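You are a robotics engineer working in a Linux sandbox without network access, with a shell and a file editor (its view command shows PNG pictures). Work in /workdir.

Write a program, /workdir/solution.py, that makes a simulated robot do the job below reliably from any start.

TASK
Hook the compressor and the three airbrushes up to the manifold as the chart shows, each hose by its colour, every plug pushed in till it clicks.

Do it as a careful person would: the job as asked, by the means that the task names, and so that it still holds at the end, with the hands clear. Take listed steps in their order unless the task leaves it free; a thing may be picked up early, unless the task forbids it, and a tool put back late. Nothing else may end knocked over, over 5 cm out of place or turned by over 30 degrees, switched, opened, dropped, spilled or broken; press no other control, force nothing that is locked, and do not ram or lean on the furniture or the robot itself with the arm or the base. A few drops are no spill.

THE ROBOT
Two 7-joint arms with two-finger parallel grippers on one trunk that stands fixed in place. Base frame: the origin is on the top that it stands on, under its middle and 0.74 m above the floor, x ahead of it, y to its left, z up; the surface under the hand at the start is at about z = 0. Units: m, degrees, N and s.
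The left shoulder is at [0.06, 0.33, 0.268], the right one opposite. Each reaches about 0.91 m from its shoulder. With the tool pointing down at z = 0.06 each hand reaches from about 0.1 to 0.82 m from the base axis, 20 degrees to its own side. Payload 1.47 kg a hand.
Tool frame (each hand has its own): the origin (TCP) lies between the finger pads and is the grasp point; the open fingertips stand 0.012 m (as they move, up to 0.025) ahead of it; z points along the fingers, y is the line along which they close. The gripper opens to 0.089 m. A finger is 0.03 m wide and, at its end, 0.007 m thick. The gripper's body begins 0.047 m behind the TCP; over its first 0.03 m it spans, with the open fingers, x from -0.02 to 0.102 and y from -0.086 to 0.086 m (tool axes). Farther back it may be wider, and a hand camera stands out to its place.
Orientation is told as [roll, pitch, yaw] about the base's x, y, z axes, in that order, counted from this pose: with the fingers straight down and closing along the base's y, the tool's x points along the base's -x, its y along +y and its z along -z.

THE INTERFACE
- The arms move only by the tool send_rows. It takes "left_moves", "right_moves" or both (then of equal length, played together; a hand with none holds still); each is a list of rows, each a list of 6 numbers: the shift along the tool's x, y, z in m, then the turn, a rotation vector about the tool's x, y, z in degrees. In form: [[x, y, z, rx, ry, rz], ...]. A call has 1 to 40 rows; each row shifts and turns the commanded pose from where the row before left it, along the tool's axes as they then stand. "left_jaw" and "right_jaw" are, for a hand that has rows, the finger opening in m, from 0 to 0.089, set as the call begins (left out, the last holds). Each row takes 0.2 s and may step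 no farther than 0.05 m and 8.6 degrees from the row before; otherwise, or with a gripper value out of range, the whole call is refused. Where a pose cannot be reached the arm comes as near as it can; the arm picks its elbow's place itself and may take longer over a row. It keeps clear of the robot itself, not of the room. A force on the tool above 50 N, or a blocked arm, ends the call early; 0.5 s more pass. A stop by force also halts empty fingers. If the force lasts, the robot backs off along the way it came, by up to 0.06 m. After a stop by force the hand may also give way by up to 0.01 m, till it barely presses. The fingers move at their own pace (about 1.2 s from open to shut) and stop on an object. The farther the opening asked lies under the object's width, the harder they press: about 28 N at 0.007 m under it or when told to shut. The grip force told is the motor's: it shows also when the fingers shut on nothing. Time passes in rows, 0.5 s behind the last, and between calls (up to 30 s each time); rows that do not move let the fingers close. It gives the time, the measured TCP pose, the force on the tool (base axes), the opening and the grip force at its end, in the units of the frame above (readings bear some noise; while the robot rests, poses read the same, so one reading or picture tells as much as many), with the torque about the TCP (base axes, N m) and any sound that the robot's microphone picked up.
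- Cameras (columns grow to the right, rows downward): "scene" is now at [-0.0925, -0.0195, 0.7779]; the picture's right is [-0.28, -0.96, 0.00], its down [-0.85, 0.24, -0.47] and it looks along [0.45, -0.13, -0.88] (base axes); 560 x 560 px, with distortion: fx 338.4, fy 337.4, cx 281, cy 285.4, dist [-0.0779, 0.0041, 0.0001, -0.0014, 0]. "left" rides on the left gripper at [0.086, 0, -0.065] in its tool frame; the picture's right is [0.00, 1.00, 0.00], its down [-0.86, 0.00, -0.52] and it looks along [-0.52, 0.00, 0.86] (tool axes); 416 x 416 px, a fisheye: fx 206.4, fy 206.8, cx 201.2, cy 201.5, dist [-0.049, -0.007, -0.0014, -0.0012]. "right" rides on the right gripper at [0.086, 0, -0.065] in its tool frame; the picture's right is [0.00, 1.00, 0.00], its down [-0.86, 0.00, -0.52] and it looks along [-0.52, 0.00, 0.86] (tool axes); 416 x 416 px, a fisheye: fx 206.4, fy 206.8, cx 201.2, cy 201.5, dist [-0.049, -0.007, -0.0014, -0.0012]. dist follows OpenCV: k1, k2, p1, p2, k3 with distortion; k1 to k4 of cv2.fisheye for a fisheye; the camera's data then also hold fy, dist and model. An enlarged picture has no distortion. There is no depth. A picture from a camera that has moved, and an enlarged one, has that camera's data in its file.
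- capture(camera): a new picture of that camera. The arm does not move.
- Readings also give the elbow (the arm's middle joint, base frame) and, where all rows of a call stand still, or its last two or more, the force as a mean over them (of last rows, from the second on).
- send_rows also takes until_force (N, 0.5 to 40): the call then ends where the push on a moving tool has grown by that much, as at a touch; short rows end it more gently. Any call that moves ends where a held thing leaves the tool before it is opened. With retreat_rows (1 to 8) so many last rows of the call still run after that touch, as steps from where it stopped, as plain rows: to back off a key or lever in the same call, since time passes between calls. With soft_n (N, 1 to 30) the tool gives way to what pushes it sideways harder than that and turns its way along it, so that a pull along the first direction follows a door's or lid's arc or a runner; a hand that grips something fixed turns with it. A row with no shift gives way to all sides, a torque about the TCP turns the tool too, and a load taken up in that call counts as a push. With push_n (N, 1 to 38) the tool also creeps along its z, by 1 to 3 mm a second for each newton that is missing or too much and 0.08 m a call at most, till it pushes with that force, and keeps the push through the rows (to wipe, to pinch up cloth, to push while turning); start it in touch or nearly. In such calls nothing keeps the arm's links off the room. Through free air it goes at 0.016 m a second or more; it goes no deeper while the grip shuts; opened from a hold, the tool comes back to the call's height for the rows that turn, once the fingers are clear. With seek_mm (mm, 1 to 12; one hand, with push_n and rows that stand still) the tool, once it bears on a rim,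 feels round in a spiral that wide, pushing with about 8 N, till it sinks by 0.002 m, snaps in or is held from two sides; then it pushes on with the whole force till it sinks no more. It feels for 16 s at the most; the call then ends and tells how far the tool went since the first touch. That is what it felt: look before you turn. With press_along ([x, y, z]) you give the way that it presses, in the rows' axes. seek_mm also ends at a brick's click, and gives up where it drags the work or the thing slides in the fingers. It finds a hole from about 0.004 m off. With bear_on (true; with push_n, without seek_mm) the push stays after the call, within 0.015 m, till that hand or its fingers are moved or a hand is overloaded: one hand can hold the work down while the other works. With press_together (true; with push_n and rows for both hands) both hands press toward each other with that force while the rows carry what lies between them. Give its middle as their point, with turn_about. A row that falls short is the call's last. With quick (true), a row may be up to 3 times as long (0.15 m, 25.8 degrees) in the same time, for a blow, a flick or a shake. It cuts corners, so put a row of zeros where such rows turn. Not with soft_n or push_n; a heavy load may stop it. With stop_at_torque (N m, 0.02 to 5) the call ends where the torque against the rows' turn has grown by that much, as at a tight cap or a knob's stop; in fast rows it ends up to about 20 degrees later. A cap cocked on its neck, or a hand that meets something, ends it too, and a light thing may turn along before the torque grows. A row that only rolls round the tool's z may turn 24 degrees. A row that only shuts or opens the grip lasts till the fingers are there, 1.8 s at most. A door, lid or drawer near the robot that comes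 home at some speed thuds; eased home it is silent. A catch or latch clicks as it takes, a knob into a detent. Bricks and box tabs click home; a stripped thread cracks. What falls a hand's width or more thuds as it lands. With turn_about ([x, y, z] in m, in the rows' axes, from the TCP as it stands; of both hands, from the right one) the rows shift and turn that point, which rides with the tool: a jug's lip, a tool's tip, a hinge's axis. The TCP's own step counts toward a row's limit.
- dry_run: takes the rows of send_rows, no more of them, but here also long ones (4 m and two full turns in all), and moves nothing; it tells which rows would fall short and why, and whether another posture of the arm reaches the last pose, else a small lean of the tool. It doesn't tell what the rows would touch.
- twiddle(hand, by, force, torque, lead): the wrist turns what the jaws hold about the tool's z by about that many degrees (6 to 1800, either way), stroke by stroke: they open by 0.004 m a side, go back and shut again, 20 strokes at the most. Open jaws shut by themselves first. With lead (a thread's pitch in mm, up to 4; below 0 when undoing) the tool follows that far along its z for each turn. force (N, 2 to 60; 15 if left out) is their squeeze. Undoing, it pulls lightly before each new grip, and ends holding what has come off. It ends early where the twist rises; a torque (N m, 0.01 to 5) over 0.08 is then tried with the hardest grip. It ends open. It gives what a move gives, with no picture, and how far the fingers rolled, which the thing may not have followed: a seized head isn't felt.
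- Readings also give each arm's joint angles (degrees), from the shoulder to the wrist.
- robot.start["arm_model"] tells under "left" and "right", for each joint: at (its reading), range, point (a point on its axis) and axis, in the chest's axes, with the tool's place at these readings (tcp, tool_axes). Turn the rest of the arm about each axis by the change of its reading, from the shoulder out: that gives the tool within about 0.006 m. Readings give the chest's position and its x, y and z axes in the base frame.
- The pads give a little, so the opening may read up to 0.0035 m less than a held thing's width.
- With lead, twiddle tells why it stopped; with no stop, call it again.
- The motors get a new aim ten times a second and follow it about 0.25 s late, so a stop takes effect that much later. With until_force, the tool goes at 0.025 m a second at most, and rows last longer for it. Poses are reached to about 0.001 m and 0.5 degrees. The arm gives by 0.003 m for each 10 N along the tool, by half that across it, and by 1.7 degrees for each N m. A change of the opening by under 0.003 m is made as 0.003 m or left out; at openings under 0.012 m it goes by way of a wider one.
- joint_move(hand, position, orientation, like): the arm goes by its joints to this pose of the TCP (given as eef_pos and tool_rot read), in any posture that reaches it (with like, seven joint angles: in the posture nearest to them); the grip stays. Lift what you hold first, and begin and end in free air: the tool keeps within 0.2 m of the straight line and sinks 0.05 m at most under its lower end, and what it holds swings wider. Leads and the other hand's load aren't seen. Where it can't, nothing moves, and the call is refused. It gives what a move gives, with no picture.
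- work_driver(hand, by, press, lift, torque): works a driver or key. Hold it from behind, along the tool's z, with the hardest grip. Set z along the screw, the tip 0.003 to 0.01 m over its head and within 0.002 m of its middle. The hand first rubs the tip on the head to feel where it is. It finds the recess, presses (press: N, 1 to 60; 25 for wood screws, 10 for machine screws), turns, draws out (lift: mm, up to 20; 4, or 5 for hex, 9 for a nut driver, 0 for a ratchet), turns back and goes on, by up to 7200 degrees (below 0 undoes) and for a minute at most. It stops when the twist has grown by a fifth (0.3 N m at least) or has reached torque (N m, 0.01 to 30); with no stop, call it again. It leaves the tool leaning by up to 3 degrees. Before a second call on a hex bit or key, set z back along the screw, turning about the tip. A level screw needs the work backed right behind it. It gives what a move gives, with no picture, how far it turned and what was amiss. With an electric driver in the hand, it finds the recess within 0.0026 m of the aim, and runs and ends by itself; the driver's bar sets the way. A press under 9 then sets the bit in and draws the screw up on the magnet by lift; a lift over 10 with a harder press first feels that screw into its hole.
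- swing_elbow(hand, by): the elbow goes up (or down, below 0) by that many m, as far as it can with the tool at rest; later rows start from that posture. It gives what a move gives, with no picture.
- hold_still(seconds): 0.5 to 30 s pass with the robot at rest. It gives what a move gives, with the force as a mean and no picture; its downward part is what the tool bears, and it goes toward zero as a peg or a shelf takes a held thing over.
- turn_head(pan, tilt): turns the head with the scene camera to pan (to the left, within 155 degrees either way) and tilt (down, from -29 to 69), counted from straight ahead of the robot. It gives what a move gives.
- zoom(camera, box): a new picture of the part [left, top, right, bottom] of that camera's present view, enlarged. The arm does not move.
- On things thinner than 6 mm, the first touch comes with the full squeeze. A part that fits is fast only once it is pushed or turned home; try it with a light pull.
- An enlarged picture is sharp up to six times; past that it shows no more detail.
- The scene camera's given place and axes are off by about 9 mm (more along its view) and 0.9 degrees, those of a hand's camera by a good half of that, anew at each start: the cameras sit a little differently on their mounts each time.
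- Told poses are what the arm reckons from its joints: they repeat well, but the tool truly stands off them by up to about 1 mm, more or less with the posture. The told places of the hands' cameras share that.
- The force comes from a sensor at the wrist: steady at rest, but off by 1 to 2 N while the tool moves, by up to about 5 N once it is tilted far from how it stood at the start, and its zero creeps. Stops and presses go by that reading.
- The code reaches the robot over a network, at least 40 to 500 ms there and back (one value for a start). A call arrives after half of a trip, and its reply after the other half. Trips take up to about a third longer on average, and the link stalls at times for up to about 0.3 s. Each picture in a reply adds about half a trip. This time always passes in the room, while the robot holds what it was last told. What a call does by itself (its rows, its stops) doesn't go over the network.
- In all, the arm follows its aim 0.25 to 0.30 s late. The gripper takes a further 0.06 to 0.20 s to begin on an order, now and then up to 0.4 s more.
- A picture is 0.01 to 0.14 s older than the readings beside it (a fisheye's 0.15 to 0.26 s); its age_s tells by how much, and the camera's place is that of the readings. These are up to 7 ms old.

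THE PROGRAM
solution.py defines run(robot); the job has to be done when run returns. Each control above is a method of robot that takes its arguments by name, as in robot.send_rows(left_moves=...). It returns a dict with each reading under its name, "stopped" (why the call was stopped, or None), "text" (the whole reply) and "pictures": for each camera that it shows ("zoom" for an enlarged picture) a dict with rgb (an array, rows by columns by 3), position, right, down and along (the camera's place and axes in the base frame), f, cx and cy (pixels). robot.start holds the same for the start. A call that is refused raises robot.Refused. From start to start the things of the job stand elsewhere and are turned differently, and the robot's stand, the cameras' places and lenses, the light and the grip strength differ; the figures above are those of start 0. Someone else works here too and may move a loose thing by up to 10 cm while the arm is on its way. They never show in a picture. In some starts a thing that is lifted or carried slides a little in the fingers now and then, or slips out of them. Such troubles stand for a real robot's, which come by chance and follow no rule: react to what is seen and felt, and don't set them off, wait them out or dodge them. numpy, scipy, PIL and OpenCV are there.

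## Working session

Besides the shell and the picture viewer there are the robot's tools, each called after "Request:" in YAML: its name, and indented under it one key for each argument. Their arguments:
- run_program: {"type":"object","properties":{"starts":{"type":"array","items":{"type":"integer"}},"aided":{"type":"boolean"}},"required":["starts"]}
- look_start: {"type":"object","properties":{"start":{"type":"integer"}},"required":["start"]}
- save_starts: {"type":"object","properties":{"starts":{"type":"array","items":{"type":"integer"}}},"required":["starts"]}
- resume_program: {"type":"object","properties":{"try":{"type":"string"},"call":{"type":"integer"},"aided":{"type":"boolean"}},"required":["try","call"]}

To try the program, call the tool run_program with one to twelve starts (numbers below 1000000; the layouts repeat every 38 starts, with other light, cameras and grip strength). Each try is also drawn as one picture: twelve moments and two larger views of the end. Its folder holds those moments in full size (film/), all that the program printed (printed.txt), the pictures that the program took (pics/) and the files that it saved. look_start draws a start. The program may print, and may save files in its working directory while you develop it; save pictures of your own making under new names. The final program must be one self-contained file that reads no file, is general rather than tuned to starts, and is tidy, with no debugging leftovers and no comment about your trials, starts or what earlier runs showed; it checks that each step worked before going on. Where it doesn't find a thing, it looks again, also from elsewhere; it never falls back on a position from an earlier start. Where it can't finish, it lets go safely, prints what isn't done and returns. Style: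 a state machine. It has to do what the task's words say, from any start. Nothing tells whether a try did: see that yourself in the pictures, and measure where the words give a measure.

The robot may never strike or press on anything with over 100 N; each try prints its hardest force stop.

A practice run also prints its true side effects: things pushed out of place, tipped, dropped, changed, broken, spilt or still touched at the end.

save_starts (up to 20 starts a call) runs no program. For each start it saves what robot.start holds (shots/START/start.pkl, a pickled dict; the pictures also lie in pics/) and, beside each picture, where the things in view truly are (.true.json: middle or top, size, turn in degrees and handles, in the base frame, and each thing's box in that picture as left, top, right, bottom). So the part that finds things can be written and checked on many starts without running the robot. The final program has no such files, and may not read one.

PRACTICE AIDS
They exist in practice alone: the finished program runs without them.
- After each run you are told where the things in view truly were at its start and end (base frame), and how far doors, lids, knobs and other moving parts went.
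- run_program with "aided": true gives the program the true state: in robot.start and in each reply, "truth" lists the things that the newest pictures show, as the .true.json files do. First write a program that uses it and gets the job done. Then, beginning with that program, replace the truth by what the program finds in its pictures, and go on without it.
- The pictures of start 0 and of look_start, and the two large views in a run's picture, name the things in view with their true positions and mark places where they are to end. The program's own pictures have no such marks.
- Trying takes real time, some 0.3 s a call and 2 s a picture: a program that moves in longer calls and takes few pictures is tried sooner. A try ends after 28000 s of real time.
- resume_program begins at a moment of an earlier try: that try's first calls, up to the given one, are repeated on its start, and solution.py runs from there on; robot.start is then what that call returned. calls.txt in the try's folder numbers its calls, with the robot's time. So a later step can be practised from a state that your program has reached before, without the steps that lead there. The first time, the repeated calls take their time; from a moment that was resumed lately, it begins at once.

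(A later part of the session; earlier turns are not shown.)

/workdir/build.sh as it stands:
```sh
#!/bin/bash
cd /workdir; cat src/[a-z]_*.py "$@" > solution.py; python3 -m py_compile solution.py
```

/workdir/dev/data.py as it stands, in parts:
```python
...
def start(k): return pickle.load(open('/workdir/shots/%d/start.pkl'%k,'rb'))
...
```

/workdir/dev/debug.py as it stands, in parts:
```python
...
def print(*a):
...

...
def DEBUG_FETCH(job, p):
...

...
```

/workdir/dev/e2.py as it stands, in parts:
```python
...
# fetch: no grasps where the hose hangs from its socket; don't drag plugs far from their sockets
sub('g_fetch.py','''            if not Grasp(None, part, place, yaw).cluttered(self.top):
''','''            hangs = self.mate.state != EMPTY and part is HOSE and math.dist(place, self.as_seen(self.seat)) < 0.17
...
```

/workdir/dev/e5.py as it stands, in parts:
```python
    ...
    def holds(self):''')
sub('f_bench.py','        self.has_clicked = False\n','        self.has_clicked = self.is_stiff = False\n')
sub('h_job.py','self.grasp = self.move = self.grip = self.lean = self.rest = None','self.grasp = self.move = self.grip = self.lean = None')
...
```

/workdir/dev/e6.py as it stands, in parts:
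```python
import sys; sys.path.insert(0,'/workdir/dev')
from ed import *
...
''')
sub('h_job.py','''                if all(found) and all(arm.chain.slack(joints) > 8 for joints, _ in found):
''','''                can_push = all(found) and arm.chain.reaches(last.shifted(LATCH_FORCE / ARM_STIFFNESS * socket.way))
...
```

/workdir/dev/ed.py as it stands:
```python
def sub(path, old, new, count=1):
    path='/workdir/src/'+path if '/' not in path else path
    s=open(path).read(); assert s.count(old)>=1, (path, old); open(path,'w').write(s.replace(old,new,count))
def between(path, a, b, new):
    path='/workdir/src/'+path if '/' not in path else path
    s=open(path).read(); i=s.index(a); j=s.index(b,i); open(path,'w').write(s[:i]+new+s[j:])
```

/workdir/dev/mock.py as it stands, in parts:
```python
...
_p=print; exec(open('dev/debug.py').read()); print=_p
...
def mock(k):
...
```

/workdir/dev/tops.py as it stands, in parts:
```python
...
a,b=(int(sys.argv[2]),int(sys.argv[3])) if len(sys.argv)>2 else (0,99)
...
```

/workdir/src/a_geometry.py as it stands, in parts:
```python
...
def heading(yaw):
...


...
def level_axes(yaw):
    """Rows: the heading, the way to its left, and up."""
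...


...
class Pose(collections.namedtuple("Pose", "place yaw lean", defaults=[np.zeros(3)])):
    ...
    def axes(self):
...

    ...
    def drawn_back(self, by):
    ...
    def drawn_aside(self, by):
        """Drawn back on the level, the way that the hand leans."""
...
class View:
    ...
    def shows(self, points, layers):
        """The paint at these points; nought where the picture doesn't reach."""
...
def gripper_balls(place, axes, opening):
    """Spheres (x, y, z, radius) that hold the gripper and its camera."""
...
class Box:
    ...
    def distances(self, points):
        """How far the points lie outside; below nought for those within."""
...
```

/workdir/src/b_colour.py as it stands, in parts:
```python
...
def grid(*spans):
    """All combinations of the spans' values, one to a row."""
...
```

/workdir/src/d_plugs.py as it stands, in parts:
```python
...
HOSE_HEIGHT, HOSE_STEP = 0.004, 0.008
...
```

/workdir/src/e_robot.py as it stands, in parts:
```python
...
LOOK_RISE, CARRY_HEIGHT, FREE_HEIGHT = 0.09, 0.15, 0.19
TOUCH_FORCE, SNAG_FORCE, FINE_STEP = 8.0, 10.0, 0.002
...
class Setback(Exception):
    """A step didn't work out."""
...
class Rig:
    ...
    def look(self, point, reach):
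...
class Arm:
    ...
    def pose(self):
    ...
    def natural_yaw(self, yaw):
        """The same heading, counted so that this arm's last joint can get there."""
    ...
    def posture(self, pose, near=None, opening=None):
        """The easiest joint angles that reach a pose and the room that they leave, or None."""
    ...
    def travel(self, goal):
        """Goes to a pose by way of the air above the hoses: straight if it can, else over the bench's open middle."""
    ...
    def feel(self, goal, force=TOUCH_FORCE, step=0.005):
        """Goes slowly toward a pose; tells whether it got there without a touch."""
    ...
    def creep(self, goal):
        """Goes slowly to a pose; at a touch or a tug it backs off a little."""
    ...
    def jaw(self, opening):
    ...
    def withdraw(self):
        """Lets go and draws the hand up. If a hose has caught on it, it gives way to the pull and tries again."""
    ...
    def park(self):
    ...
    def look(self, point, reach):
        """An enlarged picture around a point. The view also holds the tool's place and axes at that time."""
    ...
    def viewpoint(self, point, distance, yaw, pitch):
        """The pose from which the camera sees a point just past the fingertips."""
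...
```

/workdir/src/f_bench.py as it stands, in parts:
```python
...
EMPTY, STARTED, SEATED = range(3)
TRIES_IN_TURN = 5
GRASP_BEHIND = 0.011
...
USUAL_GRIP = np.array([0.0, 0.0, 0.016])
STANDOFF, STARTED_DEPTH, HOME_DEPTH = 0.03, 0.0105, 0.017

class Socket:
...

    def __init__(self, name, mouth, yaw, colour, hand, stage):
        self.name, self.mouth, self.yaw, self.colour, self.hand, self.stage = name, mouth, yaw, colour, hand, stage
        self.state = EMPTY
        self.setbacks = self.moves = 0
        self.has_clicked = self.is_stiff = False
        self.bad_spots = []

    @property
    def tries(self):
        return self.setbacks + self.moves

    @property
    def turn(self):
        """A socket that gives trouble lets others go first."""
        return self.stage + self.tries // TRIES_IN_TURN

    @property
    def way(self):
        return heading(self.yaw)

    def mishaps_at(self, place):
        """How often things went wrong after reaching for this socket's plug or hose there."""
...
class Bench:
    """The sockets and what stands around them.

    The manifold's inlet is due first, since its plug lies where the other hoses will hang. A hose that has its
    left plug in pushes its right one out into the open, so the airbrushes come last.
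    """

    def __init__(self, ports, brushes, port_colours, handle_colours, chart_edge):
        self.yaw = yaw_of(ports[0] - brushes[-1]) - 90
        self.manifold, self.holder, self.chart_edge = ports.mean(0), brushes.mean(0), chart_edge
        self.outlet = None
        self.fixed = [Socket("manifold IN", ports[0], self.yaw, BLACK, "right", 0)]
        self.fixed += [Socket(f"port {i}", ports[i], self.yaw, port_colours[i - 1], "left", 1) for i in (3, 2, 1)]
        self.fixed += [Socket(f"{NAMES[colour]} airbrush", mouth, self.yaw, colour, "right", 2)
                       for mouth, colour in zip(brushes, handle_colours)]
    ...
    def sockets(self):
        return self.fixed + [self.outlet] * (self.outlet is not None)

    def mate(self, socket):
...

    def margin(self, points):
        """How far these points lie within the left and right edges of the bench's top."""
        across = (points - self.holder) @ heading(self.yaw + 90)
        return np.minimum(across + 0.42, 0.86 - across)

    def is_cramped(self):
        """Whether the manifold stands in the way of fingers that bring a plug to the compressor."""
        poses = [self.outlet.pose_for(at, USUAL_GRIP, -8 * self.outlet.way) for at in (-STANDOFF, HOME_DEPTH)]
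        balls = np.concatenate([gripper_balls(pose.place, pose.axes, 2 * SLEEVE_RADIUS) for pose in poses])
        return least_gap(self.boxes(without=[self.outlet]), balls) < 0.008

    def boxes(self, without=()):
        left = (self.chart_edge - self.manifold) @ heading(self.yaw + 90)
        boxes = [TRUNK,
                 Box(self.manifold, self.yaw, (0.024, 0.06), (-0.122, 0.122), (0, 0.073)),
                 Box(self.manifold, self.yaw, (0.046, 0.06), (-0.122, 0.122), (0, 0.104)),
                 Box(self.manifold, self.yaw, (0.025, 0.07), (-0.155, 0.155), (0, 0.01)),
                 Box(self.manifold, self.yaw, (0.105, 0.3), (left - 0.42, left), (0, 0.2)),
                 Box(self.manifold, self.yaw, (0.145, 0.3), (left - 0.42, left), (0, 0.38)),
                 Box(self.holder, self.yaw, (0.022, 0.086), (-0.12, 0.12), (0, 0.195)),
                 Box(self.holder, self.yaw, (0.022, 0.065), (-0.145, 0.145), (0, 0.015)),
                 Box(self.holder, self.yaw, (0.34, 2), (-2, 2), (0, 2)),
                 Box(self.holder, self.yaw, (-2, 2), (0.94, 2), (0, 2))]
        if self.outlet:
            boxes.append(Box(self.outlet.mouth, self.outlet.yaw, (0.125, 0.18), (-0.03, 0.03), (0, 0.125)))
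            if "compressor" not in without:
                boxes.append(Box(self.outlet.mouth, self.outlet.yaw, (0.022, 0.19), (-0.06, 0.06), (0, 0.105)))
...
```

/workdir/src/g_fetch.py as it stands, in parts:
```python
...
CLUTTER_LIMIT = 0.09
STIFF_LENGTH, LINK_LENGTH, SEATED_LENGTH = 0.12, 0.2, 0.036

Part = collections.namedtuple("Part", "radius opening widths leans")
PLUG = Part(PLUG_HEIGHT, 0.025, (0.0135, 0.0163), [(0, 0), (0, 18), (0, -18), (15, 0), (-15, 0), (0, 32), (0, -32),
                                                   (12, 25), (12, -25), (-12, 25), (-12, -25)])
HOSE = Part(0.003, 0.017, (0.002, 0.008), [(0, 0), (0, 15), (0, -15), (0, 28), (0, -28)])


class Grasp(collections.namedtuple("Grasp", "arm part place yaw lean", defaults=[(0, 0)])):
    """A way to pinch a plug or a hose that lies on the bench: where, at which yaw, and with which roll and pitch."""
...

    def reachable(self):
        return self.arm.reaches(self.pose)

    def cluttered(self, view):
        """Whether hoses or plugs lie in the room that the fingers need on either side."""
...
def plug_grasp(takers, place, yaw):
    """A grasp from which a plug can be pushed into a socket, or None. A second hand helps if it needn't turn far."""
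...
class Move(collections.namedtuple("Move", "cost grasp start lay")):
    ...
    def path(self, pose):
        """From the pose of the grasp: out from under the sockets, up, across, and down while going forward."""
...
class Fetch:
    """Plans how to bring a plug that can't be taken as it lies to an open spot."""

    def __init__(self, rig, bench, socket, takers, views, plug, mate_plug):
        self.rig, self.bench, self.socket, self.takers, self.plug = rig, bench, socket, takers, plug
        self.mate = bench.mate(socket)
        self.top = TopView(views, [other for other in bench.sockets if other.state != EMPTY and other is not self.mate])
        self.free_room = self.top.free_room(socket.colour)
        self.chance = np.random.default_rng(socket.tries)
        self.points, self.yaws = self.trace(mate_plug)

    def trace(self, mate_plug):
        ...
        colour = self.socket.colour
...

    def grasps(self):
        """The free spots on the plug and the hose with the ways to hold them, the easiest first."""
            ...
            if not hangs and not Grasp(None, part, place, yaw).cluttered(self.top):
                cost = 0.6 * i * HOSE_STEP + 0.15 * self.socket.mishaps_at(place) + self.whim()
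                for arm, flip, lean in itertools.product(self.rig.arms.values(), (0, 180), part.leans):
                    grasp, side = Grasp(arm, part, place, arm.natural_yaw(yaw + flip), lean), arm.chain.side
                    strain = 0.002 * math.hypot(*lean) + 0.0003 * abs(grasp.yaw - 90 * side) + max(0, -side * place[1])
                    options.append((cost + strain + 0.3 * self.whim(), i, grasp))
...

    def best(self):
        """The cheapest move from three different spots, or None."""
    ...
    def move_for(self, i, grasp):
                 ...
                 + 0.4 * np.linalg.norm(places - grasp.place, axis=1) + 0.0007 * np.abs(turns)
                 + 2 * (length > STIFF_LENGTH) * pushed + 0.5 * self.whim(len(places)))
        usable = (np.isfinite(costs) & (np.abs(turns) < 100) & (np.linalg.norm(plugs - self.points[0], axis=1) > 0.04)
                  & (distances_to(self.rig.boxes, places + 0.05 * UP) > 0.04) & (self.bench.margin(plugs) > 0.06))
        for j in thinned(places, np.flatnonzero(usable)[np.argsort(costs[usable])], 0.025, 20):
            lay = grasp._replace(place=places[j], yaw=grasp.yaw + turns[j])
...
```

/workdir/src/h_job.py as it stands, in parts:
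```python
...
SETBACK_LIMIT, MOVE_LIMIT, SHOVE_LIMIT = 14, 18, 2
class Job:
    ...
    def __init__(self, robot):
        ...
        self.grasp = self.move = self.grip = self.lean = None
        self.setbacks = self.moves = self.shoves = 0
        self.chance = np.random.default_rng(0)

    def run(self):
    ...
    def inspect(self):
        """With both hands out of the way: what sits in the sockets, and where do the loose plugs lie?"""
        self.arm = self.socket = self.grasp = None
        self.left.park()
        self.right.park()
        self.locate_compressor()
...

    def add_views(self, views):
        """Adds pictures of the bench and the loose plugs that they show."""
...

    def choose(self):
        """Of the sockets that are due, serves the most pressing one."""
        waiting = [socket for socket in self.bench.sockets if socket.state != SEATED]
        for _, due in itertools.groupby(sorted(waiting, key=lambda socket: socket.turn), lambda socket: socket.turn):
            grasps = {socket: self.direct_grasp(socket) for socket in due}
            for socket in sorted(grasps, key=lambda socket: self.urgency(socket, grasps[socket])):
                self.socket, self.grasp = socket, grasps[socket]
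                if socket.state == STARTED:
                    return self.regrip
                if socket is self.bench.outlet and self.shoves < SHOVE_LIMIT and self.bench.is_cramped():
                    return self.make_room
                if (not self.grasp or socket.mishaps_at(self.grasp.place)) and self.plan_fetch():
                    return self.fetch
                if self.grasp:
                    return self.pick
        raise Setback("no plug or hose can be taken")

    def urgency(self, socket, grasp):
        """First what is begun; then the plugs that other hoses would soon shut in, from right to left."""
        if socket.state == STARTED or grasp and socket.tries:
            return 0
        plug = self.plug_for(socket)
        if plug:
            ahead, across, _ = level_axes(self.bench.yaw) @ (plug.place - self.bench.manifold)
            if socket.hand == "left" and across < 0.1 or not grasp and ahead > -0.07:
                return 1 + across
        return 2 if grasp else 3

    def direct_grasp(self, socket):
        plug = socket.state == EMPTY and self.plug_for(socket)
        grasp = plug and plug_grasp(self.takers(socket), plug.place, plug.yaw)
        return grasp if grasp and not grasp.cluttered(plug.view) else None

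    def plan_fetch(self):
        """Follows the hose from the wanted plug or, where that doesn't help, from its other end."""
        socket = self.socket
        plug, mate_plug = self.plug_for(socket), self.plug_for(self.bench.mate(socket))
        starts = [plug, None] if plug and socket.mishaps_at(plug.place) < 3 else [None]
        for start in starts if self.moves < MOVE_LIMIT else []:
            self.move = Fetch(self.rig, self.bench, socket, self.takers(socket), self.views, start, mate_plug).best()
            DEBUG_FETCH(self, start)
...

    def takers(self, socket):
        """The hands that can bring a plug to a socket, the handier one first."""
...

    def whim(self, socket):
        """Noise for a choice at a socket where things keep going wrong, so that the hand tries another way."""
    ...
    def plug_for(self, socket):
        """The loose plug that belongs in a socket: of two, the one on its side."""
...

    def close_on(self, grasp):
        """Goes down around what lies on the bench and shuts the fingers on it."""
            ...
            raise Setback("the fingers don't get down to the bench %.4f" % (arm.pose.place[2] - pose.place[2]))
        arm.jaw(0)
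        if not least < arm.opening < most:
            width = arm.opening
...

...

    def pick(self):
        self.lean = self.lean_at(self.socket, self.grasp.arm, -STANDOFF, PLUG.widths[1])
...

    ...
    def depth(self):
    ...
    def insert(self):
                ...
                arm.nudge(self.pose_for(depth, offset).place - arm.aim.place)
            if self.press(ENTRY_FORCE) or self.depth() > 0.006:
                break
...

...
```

View /workdir/v/a.png

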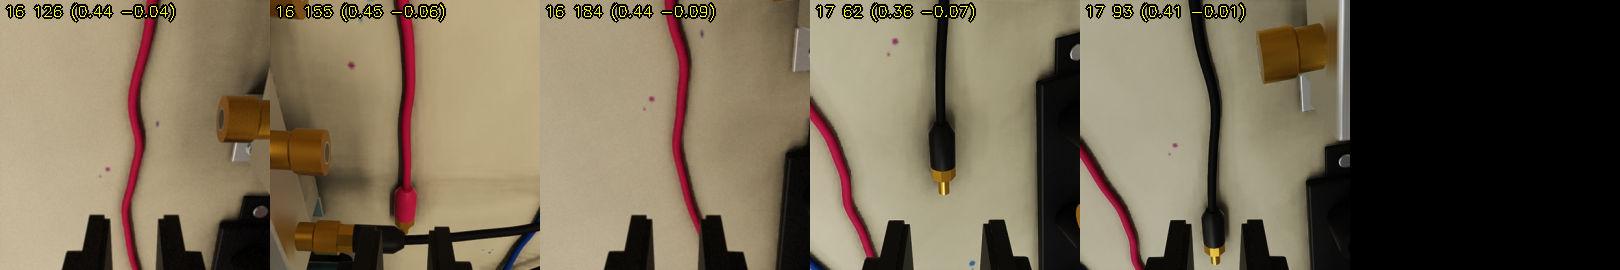

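```bash
cd /workdir && cat dev/mock.py && cat > dev/t_touch.py <<'E'
exec(open('dev/kin.py').read())
for k,hand,part,place,yaw,lean,up in ((16,'right',HOSE,(.441,-.131,.004),-89,(0,0),.011),(16,'left',HOSE,(.44,.06,.004),94,(0,-15),.0105),(17,'right',PLUG,(.385,-.161,.0075),-100,(15,0),.011),(9,'right',PLUG,(.4604,-.15,.0075),-91,(0,0),.003)):
    job=mock(k); b=job.bench; arm=job.rig.arms[hand]
    if k==16: b.fixed[0].state=SEATED
    boxes=b.boxes()
    g=Grasp(arm,part,np.array(place),yaw,lean)
    for dz in (0,up):
        p=g.pose.drawn_back(dz); B=gripper_balls(p.place,p.axes,part.opening)
        d=np.array([bx.distances(B[:,:3])-B[:,3] for bx in boxes]); i,j=np.unravel_index(d.argmin(),d.shape)
        _p(k,hand,dz,'room %.4f box %d'%(d.min(),i),'ball',(p.axes.T@(B[j,:3]-p.place)).round(3),B[j].round(3))
E
python3 dev/t_touch.py
```

```text
import sys, time; sys.path.insert(0,'dev')
exec(open('dev/t_geo.py').read().split("if __name__=='__main__':\n  ims=[]\n  for k in (0,1,6,16)")[0])
_p=print; exec(open('dev/debug.py').read()); print=_p
np.set_printoptions(precision=2,suppress=True)
from multiprocessing import Pool
class R: pass
def put(rig,h,p,j=None,w=.03):
    a=rig.arms[h]; j=a.chain.postures(p.place,p.yaw,p.axes)[0][1] if j is None else j
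    rig.readings.update({h+'_eef_pos':p.place,h+'_tool_rot':tool_angles(p.axes),h+'_joint angles':j,h+'_width':w})
def mock(k):
    P=load(k); F=scene_fix(P); B=P['B']; C=P['C']; yaw=C['yaw']+90; S=np.array(C['centre'])-.095*heading(yaw); S[2]=.055
    r=R(); r.start=start(k); job=Job(r); rig=job.rig; rig.scene=View(P['scene'])
    tm=np.array([[B[0]-.043,B[1]+d,.055] for d in (.39,.33,.27,.21)]); ta=np.array([[B[0]-.043,B[1]+d,.093] for d in (.085,0,-.085)])
    job.bench=b=Bench(tm,ta,[TEAL,PINK,BLUE],[PINK,BLUE,TEAL],tm[0]+[.1,.03,0]); b.outlet=Socket('compressor',S,yaw,BLACK,'left',1); rig.boxes=b.boxes()
    for h in rig.arms: put(rig,h,PARKS[h])
    job.views,job.plugs=[],[]; job.add_views([View(P[n]).moved(*F) for n in 'LR'])
    return job
16 right 0 room 0.0064 box 13 ball [ 0.01  0.03 -0.04] [ 0.47 -0.12  0.06  0.01]
16 right 0.011 room 0.0079 box 13 ball [ 0.01  0.03 -0.04] [ 0.47 -0.12  0.07  0.01]
16 left 0 room -0.0002 box 12 ball [-0.01 -0.02 -0.01] [0.46 0.07 0.04 0.01]
16 left 0.0105 room -0.0004 box 15 ball [ 0.01 -0.03 -0.04] [0.48 0.04 0.07 0.01]
17 right 0 room 0.0075 box 16 ball [ 0.    0.04 -0.06] [ 0.4  -0.16  0.1   0.02]
17 right 0.011 room 0.0109 box 16 ball [ 0.    0.04 -0.06] [ 0.4  -0.16  0.11  0.02]
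9 right 0 room 0.0024 box 6 ball [-0.    0.02 -0.1 ] [ 0.48 -0.15  0.13  0.04]
9 right 0.003 room 0.0024 box 6 ball [-0.    0.02 -0.1 ] [ 0.48 -0.15  0.13  0.04]
```

```bash
cd /workdir && python3 dev/tops.py 030_start10 3 12 && cp v/a.png v/b.png && python3 dev/tops.py 030_start15 0 9 && python3 -c "
import cv2,numpy as np
cv2.imwrite('v/a.png',np.vstack([cv2.imread('v/b.png'),cv2.imread('v/a.png')]))"
```

```text
22
15
```

View /workdir/v/a.png

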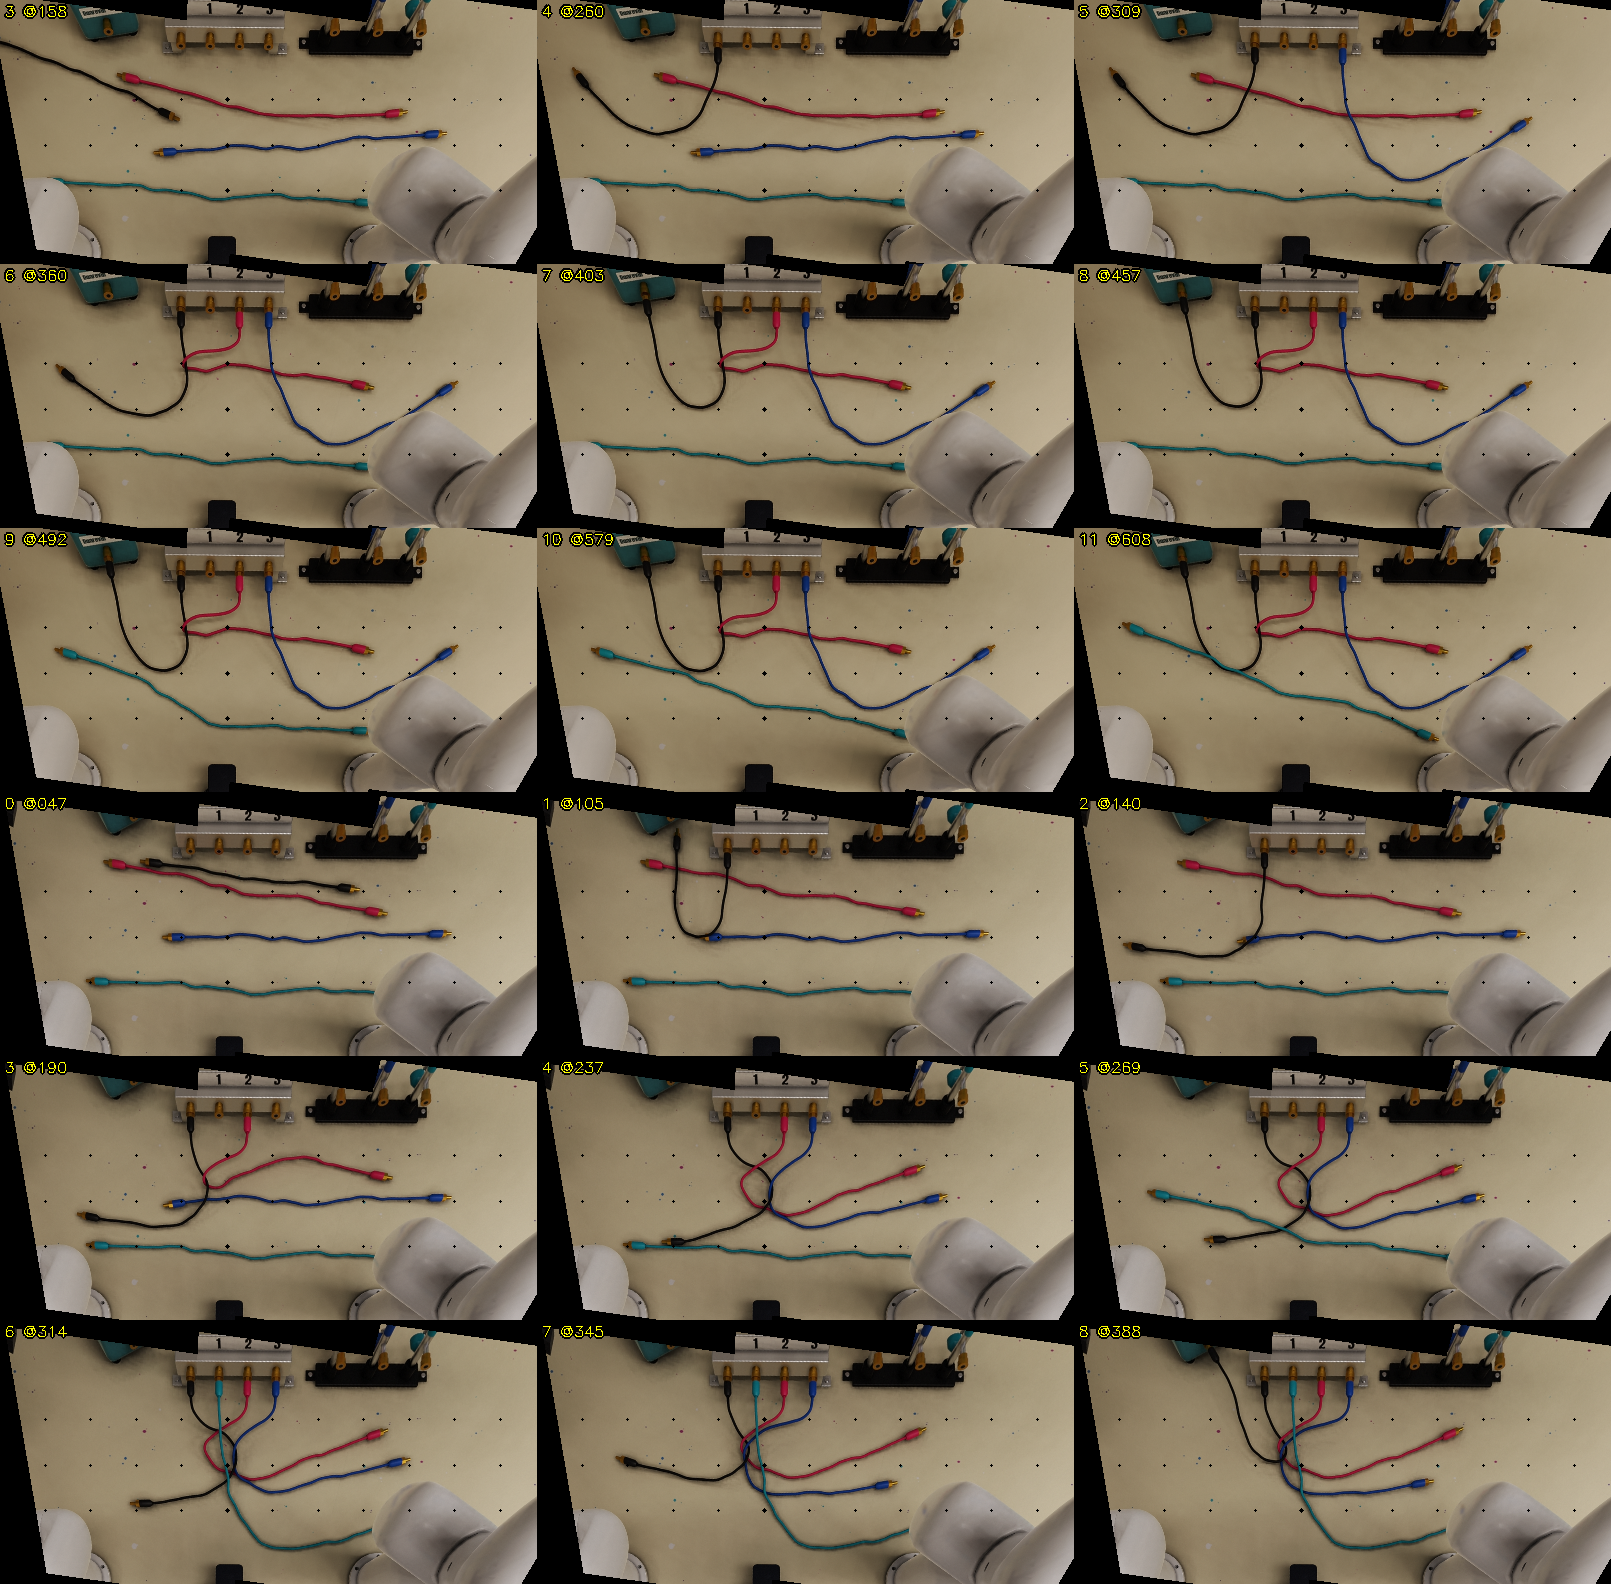

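```bash
cd /workdir && cp -r src old/src_v5 && cat > dev/e7.py <<'E'
import sys; sys.path.insert(0,'/workdir/dev')
from ed import *
# bench
sub('f_bench.py','''    The manifold's inlet is due first, since its plug lies where the other hoses will hang. A hose that has its
    left plug in pushes its right one out into the open, so the airbrushes come last.
''','''    The manifold's inlet is due first, since its plug lies where the other hoses will hang. A hose that has its
    left plug in pushes its right one out into the open, so the airbrushes come last. Ports are served from right
    to left and airbrushes from left to right, so that no plug has to pass the hose before it.
''')
sub('f_bench.py','return self.fixed + [self.outlet] * (self.outlet is not None)','return self.fixed + [self.outlet] * (self.outlet is not None)')
between('f_bench.py','    def margin(self','    def is_cramped','''    def ahead(self, points):
        """How far these points lie beyond the line of the sockets' mouths."""
        return (points - self.manifold) @ heading(self.yaw)

    def across(self, points):
        """How far these points lie to the left of the manifold's middle."""
        return (points - self.manifold) @ heading(self.yaw + 90)

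    def margin(self, points):
        """How far these points lie within the left and right edges of the bench's top."""
        across = self.across(points) - self.across(self.holder)
        return np.minimum(across + 0.42, 0.86 - across)

    def overhanging(self, socket, views):
        """The sockets whose hoses hang over the one that belongs in this socket, while that is worth minding."""
        flanks = grid(np.arange(-0.15, 0.02, 0.002), [-0.025, 0.025], [HOSE_HEIGHT]) @ level_axes(self.yaw)
        return [other for other in self.fixed if other.state != EMPTY and other.colour != socket.colour
                and socket.tries < PULL_TRIES
                and np.max([view.shows(other.mouth * [1, 1, 0] + flanks, socket.colour).reshape(-1, 2)
                            for view in views], (0, 1)).min() > 0.5]

    def beyond(self, sockets, start, points):
        """How far the points lie on the other side of these sockets' hoses, as seen from the start."""
        past = [np.sign(self.across(other.mouth) - self.across(start)) * (self.across(points) - self.across(other.mouth))
                for other in sockets]
        return np.max(past, 0) if past else np.full(np.shape(points)[:-1], -1.0)

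''')
sub('f_bench.py','TRIES_IN_TURN = 5','TRIES_IN_TURN, PULL_TRIES = 6, 4')
sub('f_bench.py','left = (self.chart_edge - self.manifold) @ heading(self.yaw + 90)','left = self.across(self.chart_edge)')
# fetch
sub('g_fetch.py','''HOSE = Part(0.003, 0.017, (0.002, 0.008), [(0, 0), (0, 15), (0, -15), (0, 28), (0, -28)])
''','''HOSE = Part(0.003, 0.017, (0.002, 0.008), [(0, 0), (0, 15), (0, -15), (0, 28), (0, -28)])
HOOK = Part(0.003, 1e-4, (), [(35, 0), (25, 0)])
''')
sub('g_fetch.py','STIFF_LENGTH, LINK_LENGTH, SEATED_LENGTH = 0.12, 0.2, 0.036','STIFF_LENGTH, LINK_LENGTH, SEATED_LENGTH, RAKE_STROKE = 0.12, 0.2, 0.036, 0.12')
sub('g_fetch.py','''    def reachable(self):''','''    @property
    def raked(self):
        """The tool's pose after a stroke toward the side that it leans to."""
        return self.pose.drawn_aside(RAKE_STROKE)

    def reachable(self):''')
sub('g_fetch.py','''    """Plans how to bring a plug that can't be taken as it lies to an open spot."""
''','''    """Plans how to bring a plug that can't be taken as it lies to an open spot.

    A hose that passes under a hung one is pulled through under it; lifted over, it would wrap round it.
    """
''')
sub('g_fetch.py','''        self.chance = np.random.default_rng(socket.tries)
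''','''        self.overhanging = bench.overhanging(socket, views)
        self.chance = np.random.default_rng(socket.tries)
''')
sub('g_fetch.py','''                cost = 0.6 * i * HOSE_STEP + 0.15 * self.socket.mishaps_at(place) + self.whim()
''','''                cost = 0.6 * i * HOSE_STEP + 0.15 * self.socket.mishaps_at(place) + self.whim()
                cost += 0.5 * (self.wrapping(place) > 0 and self.wrapping(self.points[0]) > 0 and
                               self.bench.beyond(self.overhanging, self.points[0], place) < 0)
''')
sub('g_fetch.py','''    def grasps(self):''','''    def wrapping(self, plugs):
        """How far plugs that lay at these places would be on the wrong side of a hose that hangs over theirs."""
        return self.bench.beyond(self.overhanging, self.socket.mouth, plugs)

    def grasps(self):''')
sub('g_fetch.py','''                 + 2 * (length > STIFF_LENGTH) * pushed + 0.5 * self.whim(len(places)))
''','''                 + 2 * (length > STIFF_LENGTH) * pushed + 0.5 * self.whim(len(places))
                 + 4 * np.maximum(self.wrapping(plugs) + 0.04, 0)
                 + 0.6 * (self.bench.beyond(self.overhanging, grasp.place, places) > 0))
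''')
open('/workdir/src/g_fetch.py','a').write('''
    def hook(self):
        """Where shut fingers can come down behind a hose that lies at the foot of the sockets, or None."""
        spots = [i for i in range(1, len(self.points) - 3, 2) if self.bench.ahead(self.points[i]) > -0.1]
        for i in sorted(spots, key=lambda i: i * HOSE_STEP + 4 * self.whim()):
            for arm, flip, (roll, _) in itertools.product(self.takers, (0, 180), HOOK.leans):
                yaw = arm.natural_yaw(self.yaws[i] + flip)
                side = np.sign(heading(yaw + 90) @ heading(self.bench.yaw))
                grasp = Grasp(arm, HOOK, self.points[i] + 0.024 * side * heading(yaw + 90), yaw, (side * roll, 0))
                poses = (grasp.pose, grasp.pose.drawn_back(LOOK_RISE), grasp.raked)
                is_new = not self.socket.mishaps_at(grasp.place)
                if is_new and all(arm.posture(pose, opening=HOOK.opening) for pose in poses):
                    return grasp
        return None
''')
# job
between('h_job.py','    def choose(self):','    def takers(self','''    def choose(self):
        """Of the sockets that are due, serves the most pressing one."""
        waiting = [socket for socket in self.bench.sockets if socket.state != SEATED]
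        for _, due in itertools.groupby(sorted(waiting, key=lambda socket: socket.turn), lambda socket: socket.turn):
            grasps = {socket: self.direct_grasp(socket) for socket in due}
            for socket in sorted(grasps, key=lambda socket: self.urgency(socket, grasps[socket])):
                self.socket, self.grasp = socket, grasps[socket]
                state = self.first_step()
                if state:
                    return state
        self.socket = self.grasp = None
        if not self.has_searched:
            return self.search
        for socket in waiting:
            socket.setbacks += 1
        raise Setback("no plug or hose can be taken")

    def urgency(self, socket, grasp):
        """First what is begun; then the plugs that other hoses would soon shut in; then the rest in their order."""
        bench, plug = self.bench, self.plug_for(socket)
        if socket.state == STARTED or grasp and socket.tries:
            return 0
        if plug and (bench.across(plug.place) < 0.03 if socket.hand == "left"
                     else not grasp and bench.ahead(plug.place) > -0.07):
            return 1 + bench.across(plug.place)
        return 2 if socket is bench.outlet and grasp else 3 + bench.sockets.index(socket)

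    def direct_grasp(self, socket):
        plug = socket.state == EMPTY and self.plug_for(socket)
        grasp = plug and plug_grasp(self.takers(socket), plug.place, plug.yaw)
        return grasp if grasp and not grasp.cluttered(plug.view) else None

    def first_step(self):
        """The state that begins the work at the chosen socket, or None."""
        socket, grasp, bench = self.socket, self.grasp, self.bench
        if socket.state == STARTED:
            return self.regrip
        if socket is bench.outlet and self.shoves < SHOVE_LIMIT and bench.is_cramped():
            return self.make_room
        would_wrap = grasp and bench.beyond(bench.overhanging(socket, self.views), socket.mouth, grasp.place) > 0
        if grasp and not would_wrap and not socket.mishaps_at(grasp.place) or self.moves >= MOVE_LIMIT:
            return grasp and self.pick
        plug, mate_plug = self.plug_for(socket), self.plug_for(bench.mate(socket))
        ends = [plug] if plug and socket.mishaps_at(plug.place) < 3 else []
        ends += [None] if not ends or socket.tries >= PULL_TRIES else []
        plans = [Fetch(self.rig, bench, socket, self.takers(socket), self.views, end, mate_plug) for end in ends]
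        for plan in plans:
            self.move = plan.best()
            DEBUG_FETCH(self, plan.plug)
            if self.move:
                return self.fetch
        self.grasp = grasp or plans[0].hook()
        return self.grasp and (self.pick if grasp else self.rake)

    def search(self):
        """Looks over the bench from nearby, with each hand's camera in turn."""
        self.has_searched, views = True, self.views
        for arm in self.right, self.left:
            side = arm.chain.side
            spot = np.array([self.chance.uniform(0.25, 0.38), side * self.chance.uniform(0.05, 0.3) - 0.08, 0])
            arm.travel(arm.viewpoint(spot, 0.33, side * 45, 0))
            self.add_views(arm.look(spot + shift, 0.1) for shift in grid([-0.08, 0.08], [-0.15, 0, 0.15], [0]))
            arm.park()
        self.views = views
        return self.choose

''')
sub('h_job.py','''        self.arm = self.socket = self.grasp = None
        self.left.park()''','''        self.arm = self.socket = self.grasp = None
        self.has_searched = False
        self.left.park()''')
sub('h_job.py','''        self.setbacks = self.moves = self.shoves = 0
''','''        self.setbacks = self.moves = self.shoves = 0
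        self.has_searched = False
''')
sub('h_job.py','''    def pick(self):''','''    def rake(self):
        """Drags a hose that no grasp reaches out from under the sockets, with the shut fingers for a hook."""
        self.moves += 1
        self.arm, pose = self.grasp.arm, self.grasp.pose
        print("  rake", self.socket.name, self.arm.hand, self.grasp.place.round(3), self.grasp.yaw, self.grasp.lean)
        self.arm.jaw(0)
        self.arm.travel(pose.drawn_back(0.05))
        self.reach_down(pose)
        self.arm.feel(self.grasp.raked)
        self.arm.withdraw()
        self.socket.moves += 1
        return self.inspect

    def pick(self):''')
between('h_job.py','    def close_on(self','        arm.jaw(0)\n        if not least','''    def reach_down(self, pose):
        arm = self.arm
        if not arm.feel(pose):
            arm.feel(pose, step=FINE_STEP / 2)
        if arm.pose.place[2] > pose.place[2] + 0.003:
            raise Setback("the fingers don't get down to the bench %.4f" % (arm.pose.place[2] - pose.place[2]))

    def close_on(self, grasp):
        """Goes down around what lies on the bench and shuts the fingers on it."""
        arm, (least, most) = self.arm, grasp.part.widths
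        self.grasp = grasp
        arm.creep(grasp.pose.drawn_back(0.05))
        self.reach_down(grasp.pose)
''')
sub('h_job.py','or self.depth() > 0.006:','or self.depth() > ENTERED_DEPTH:')
sub('f_bench.py','STANDOFF, STARTED_DEPTH, HOME_DEPTH = 0.03, 0.0105, 0.017','STANDOFF, ENTERED_DEPTH, STARTED_DEPTH, HOME_DEPTH = 0.03, 0.0035, 0.0105, 0.017')
E
python3 dev/e7.py && ./build.sh dev/debug.py && ls dev && cat dev/t_geo.py | head -30
```

```text
base.py
cal.pkl
collect1.py
collect2.py
data.py
debug.py
e1.py
e2.py
e3.py
e4.py
e5.py
e6.py
e7.py
ed.py
explore1.py
explore2.py
explore3.py
explore4.py
explore5.py
explore6.py
explore7.py
finger.pkl
fit1.py
fit_finger.py
handpics.py
hold_search.py
hold_search2.py
hue_stats.py
kin.py
kin0.py
mock.py
pics.py
probe.py
probe_foot.py
probe_pop.py
t_aim.py
t_brace.py
t_chart0.py
t_comp.py
t_fetch.py
t_find.py
t_fing.py
t_fing0.py
t_fix.py
t_geo.py
t_holes.py
t_label.py
t_lay.py
t_lean.py
t_man.py
t_man2.py
t_plug.py
t_plug2.py
t_reach.py
t_regrip.py
t_room.py
t_row.py
t_touch.py
t_trace.py
t_x.py
tops.py
util.py
exec(open('dev/t_plug.py').read().split("if __name__")[0])
np.set_printoptions(precision=1,suppress=True,linewidth=220)
# scene camera corrected by true sockets, then look at label / chart corners
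def scene_fix(P):
    B=P['B']; tm=np.array([[B[0]-.043,B[1]+d,.055] for d in (.39,.33,.27,.21)]); ta=np.array([[B[0]-.043,B[1]+d,.093] for d in (.085,0,-.085)])
    V=View(P['man']); m=find_row([V],4,.055,.06); a=find_row([View(P['ab'])],3,.093,.085)
    rays=unit(np.r_[m,a]-V.place); X=np.r_[tm,ta]
    def res(p):
        return np.r_[((unit(X-V.place-p[:3])-rays@turn(p[3:]).T)/.0012).ravel(),p/np.r_[[.007]*3,[.01]*3]]
    p=least_squares(res,np.zeros(6)).x; R=turn(p[3:]); return R,V.place+p[:3]-R@V.place
if __name__=='__main__':
  ims=[]
  for k in (0,1,6,16):
    P=load(k); C=P['C']; yaw=C['yaw']+90; S=np.array(C['centre'])-.095*heading(yaw); S[2]=.055
    V,p,R=world(P['scomp'],k,'right') if 'scomp' in P else (None,0,0)
    W=View(P['comp']).moved(*scene_fix(P))
    print(k,(find_hole(W,S,yaw,.008)[0]-S)*1000)
    for U in (V,W):
        if U is None: continue
        g=grid(span(.07,.00025)[::-1]+.055,-span(.07,.00025)); X=S*[1,1,0]+.03*heading(yaw)+g[:,:1]*UP+g[:,1:]*heading(yaw+90)
        im=np.uint8(sample(U.rgb,U.project(X)).reshape(561,561,3)); im[::40,::4]=255; im[::4,::40]=255; ims.append(im)
  for k in (0,1,6,16):
    P=load(k); c=truth_of(P,'hook-up chart'); W=View(P['scene']).moved(*scene_fix(P)); yaw=c['yaw']+90
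    g=grid(span(.28,.001)[::-1]+.2,-span(.28,.001)); X=np.array(c['centre'])*[1,1,0]+g[:,:1]*UP+g[:,1:]*heading(yaw+90)
    im=np.uint8(sample(W.rgb,W.project(X)).reshape(561,561,3)); im[::40,::4]=255; im[::4,::40]=255; ims.append(im)
  sheet(ims,'v/g.png',cols=4,size=480)
```

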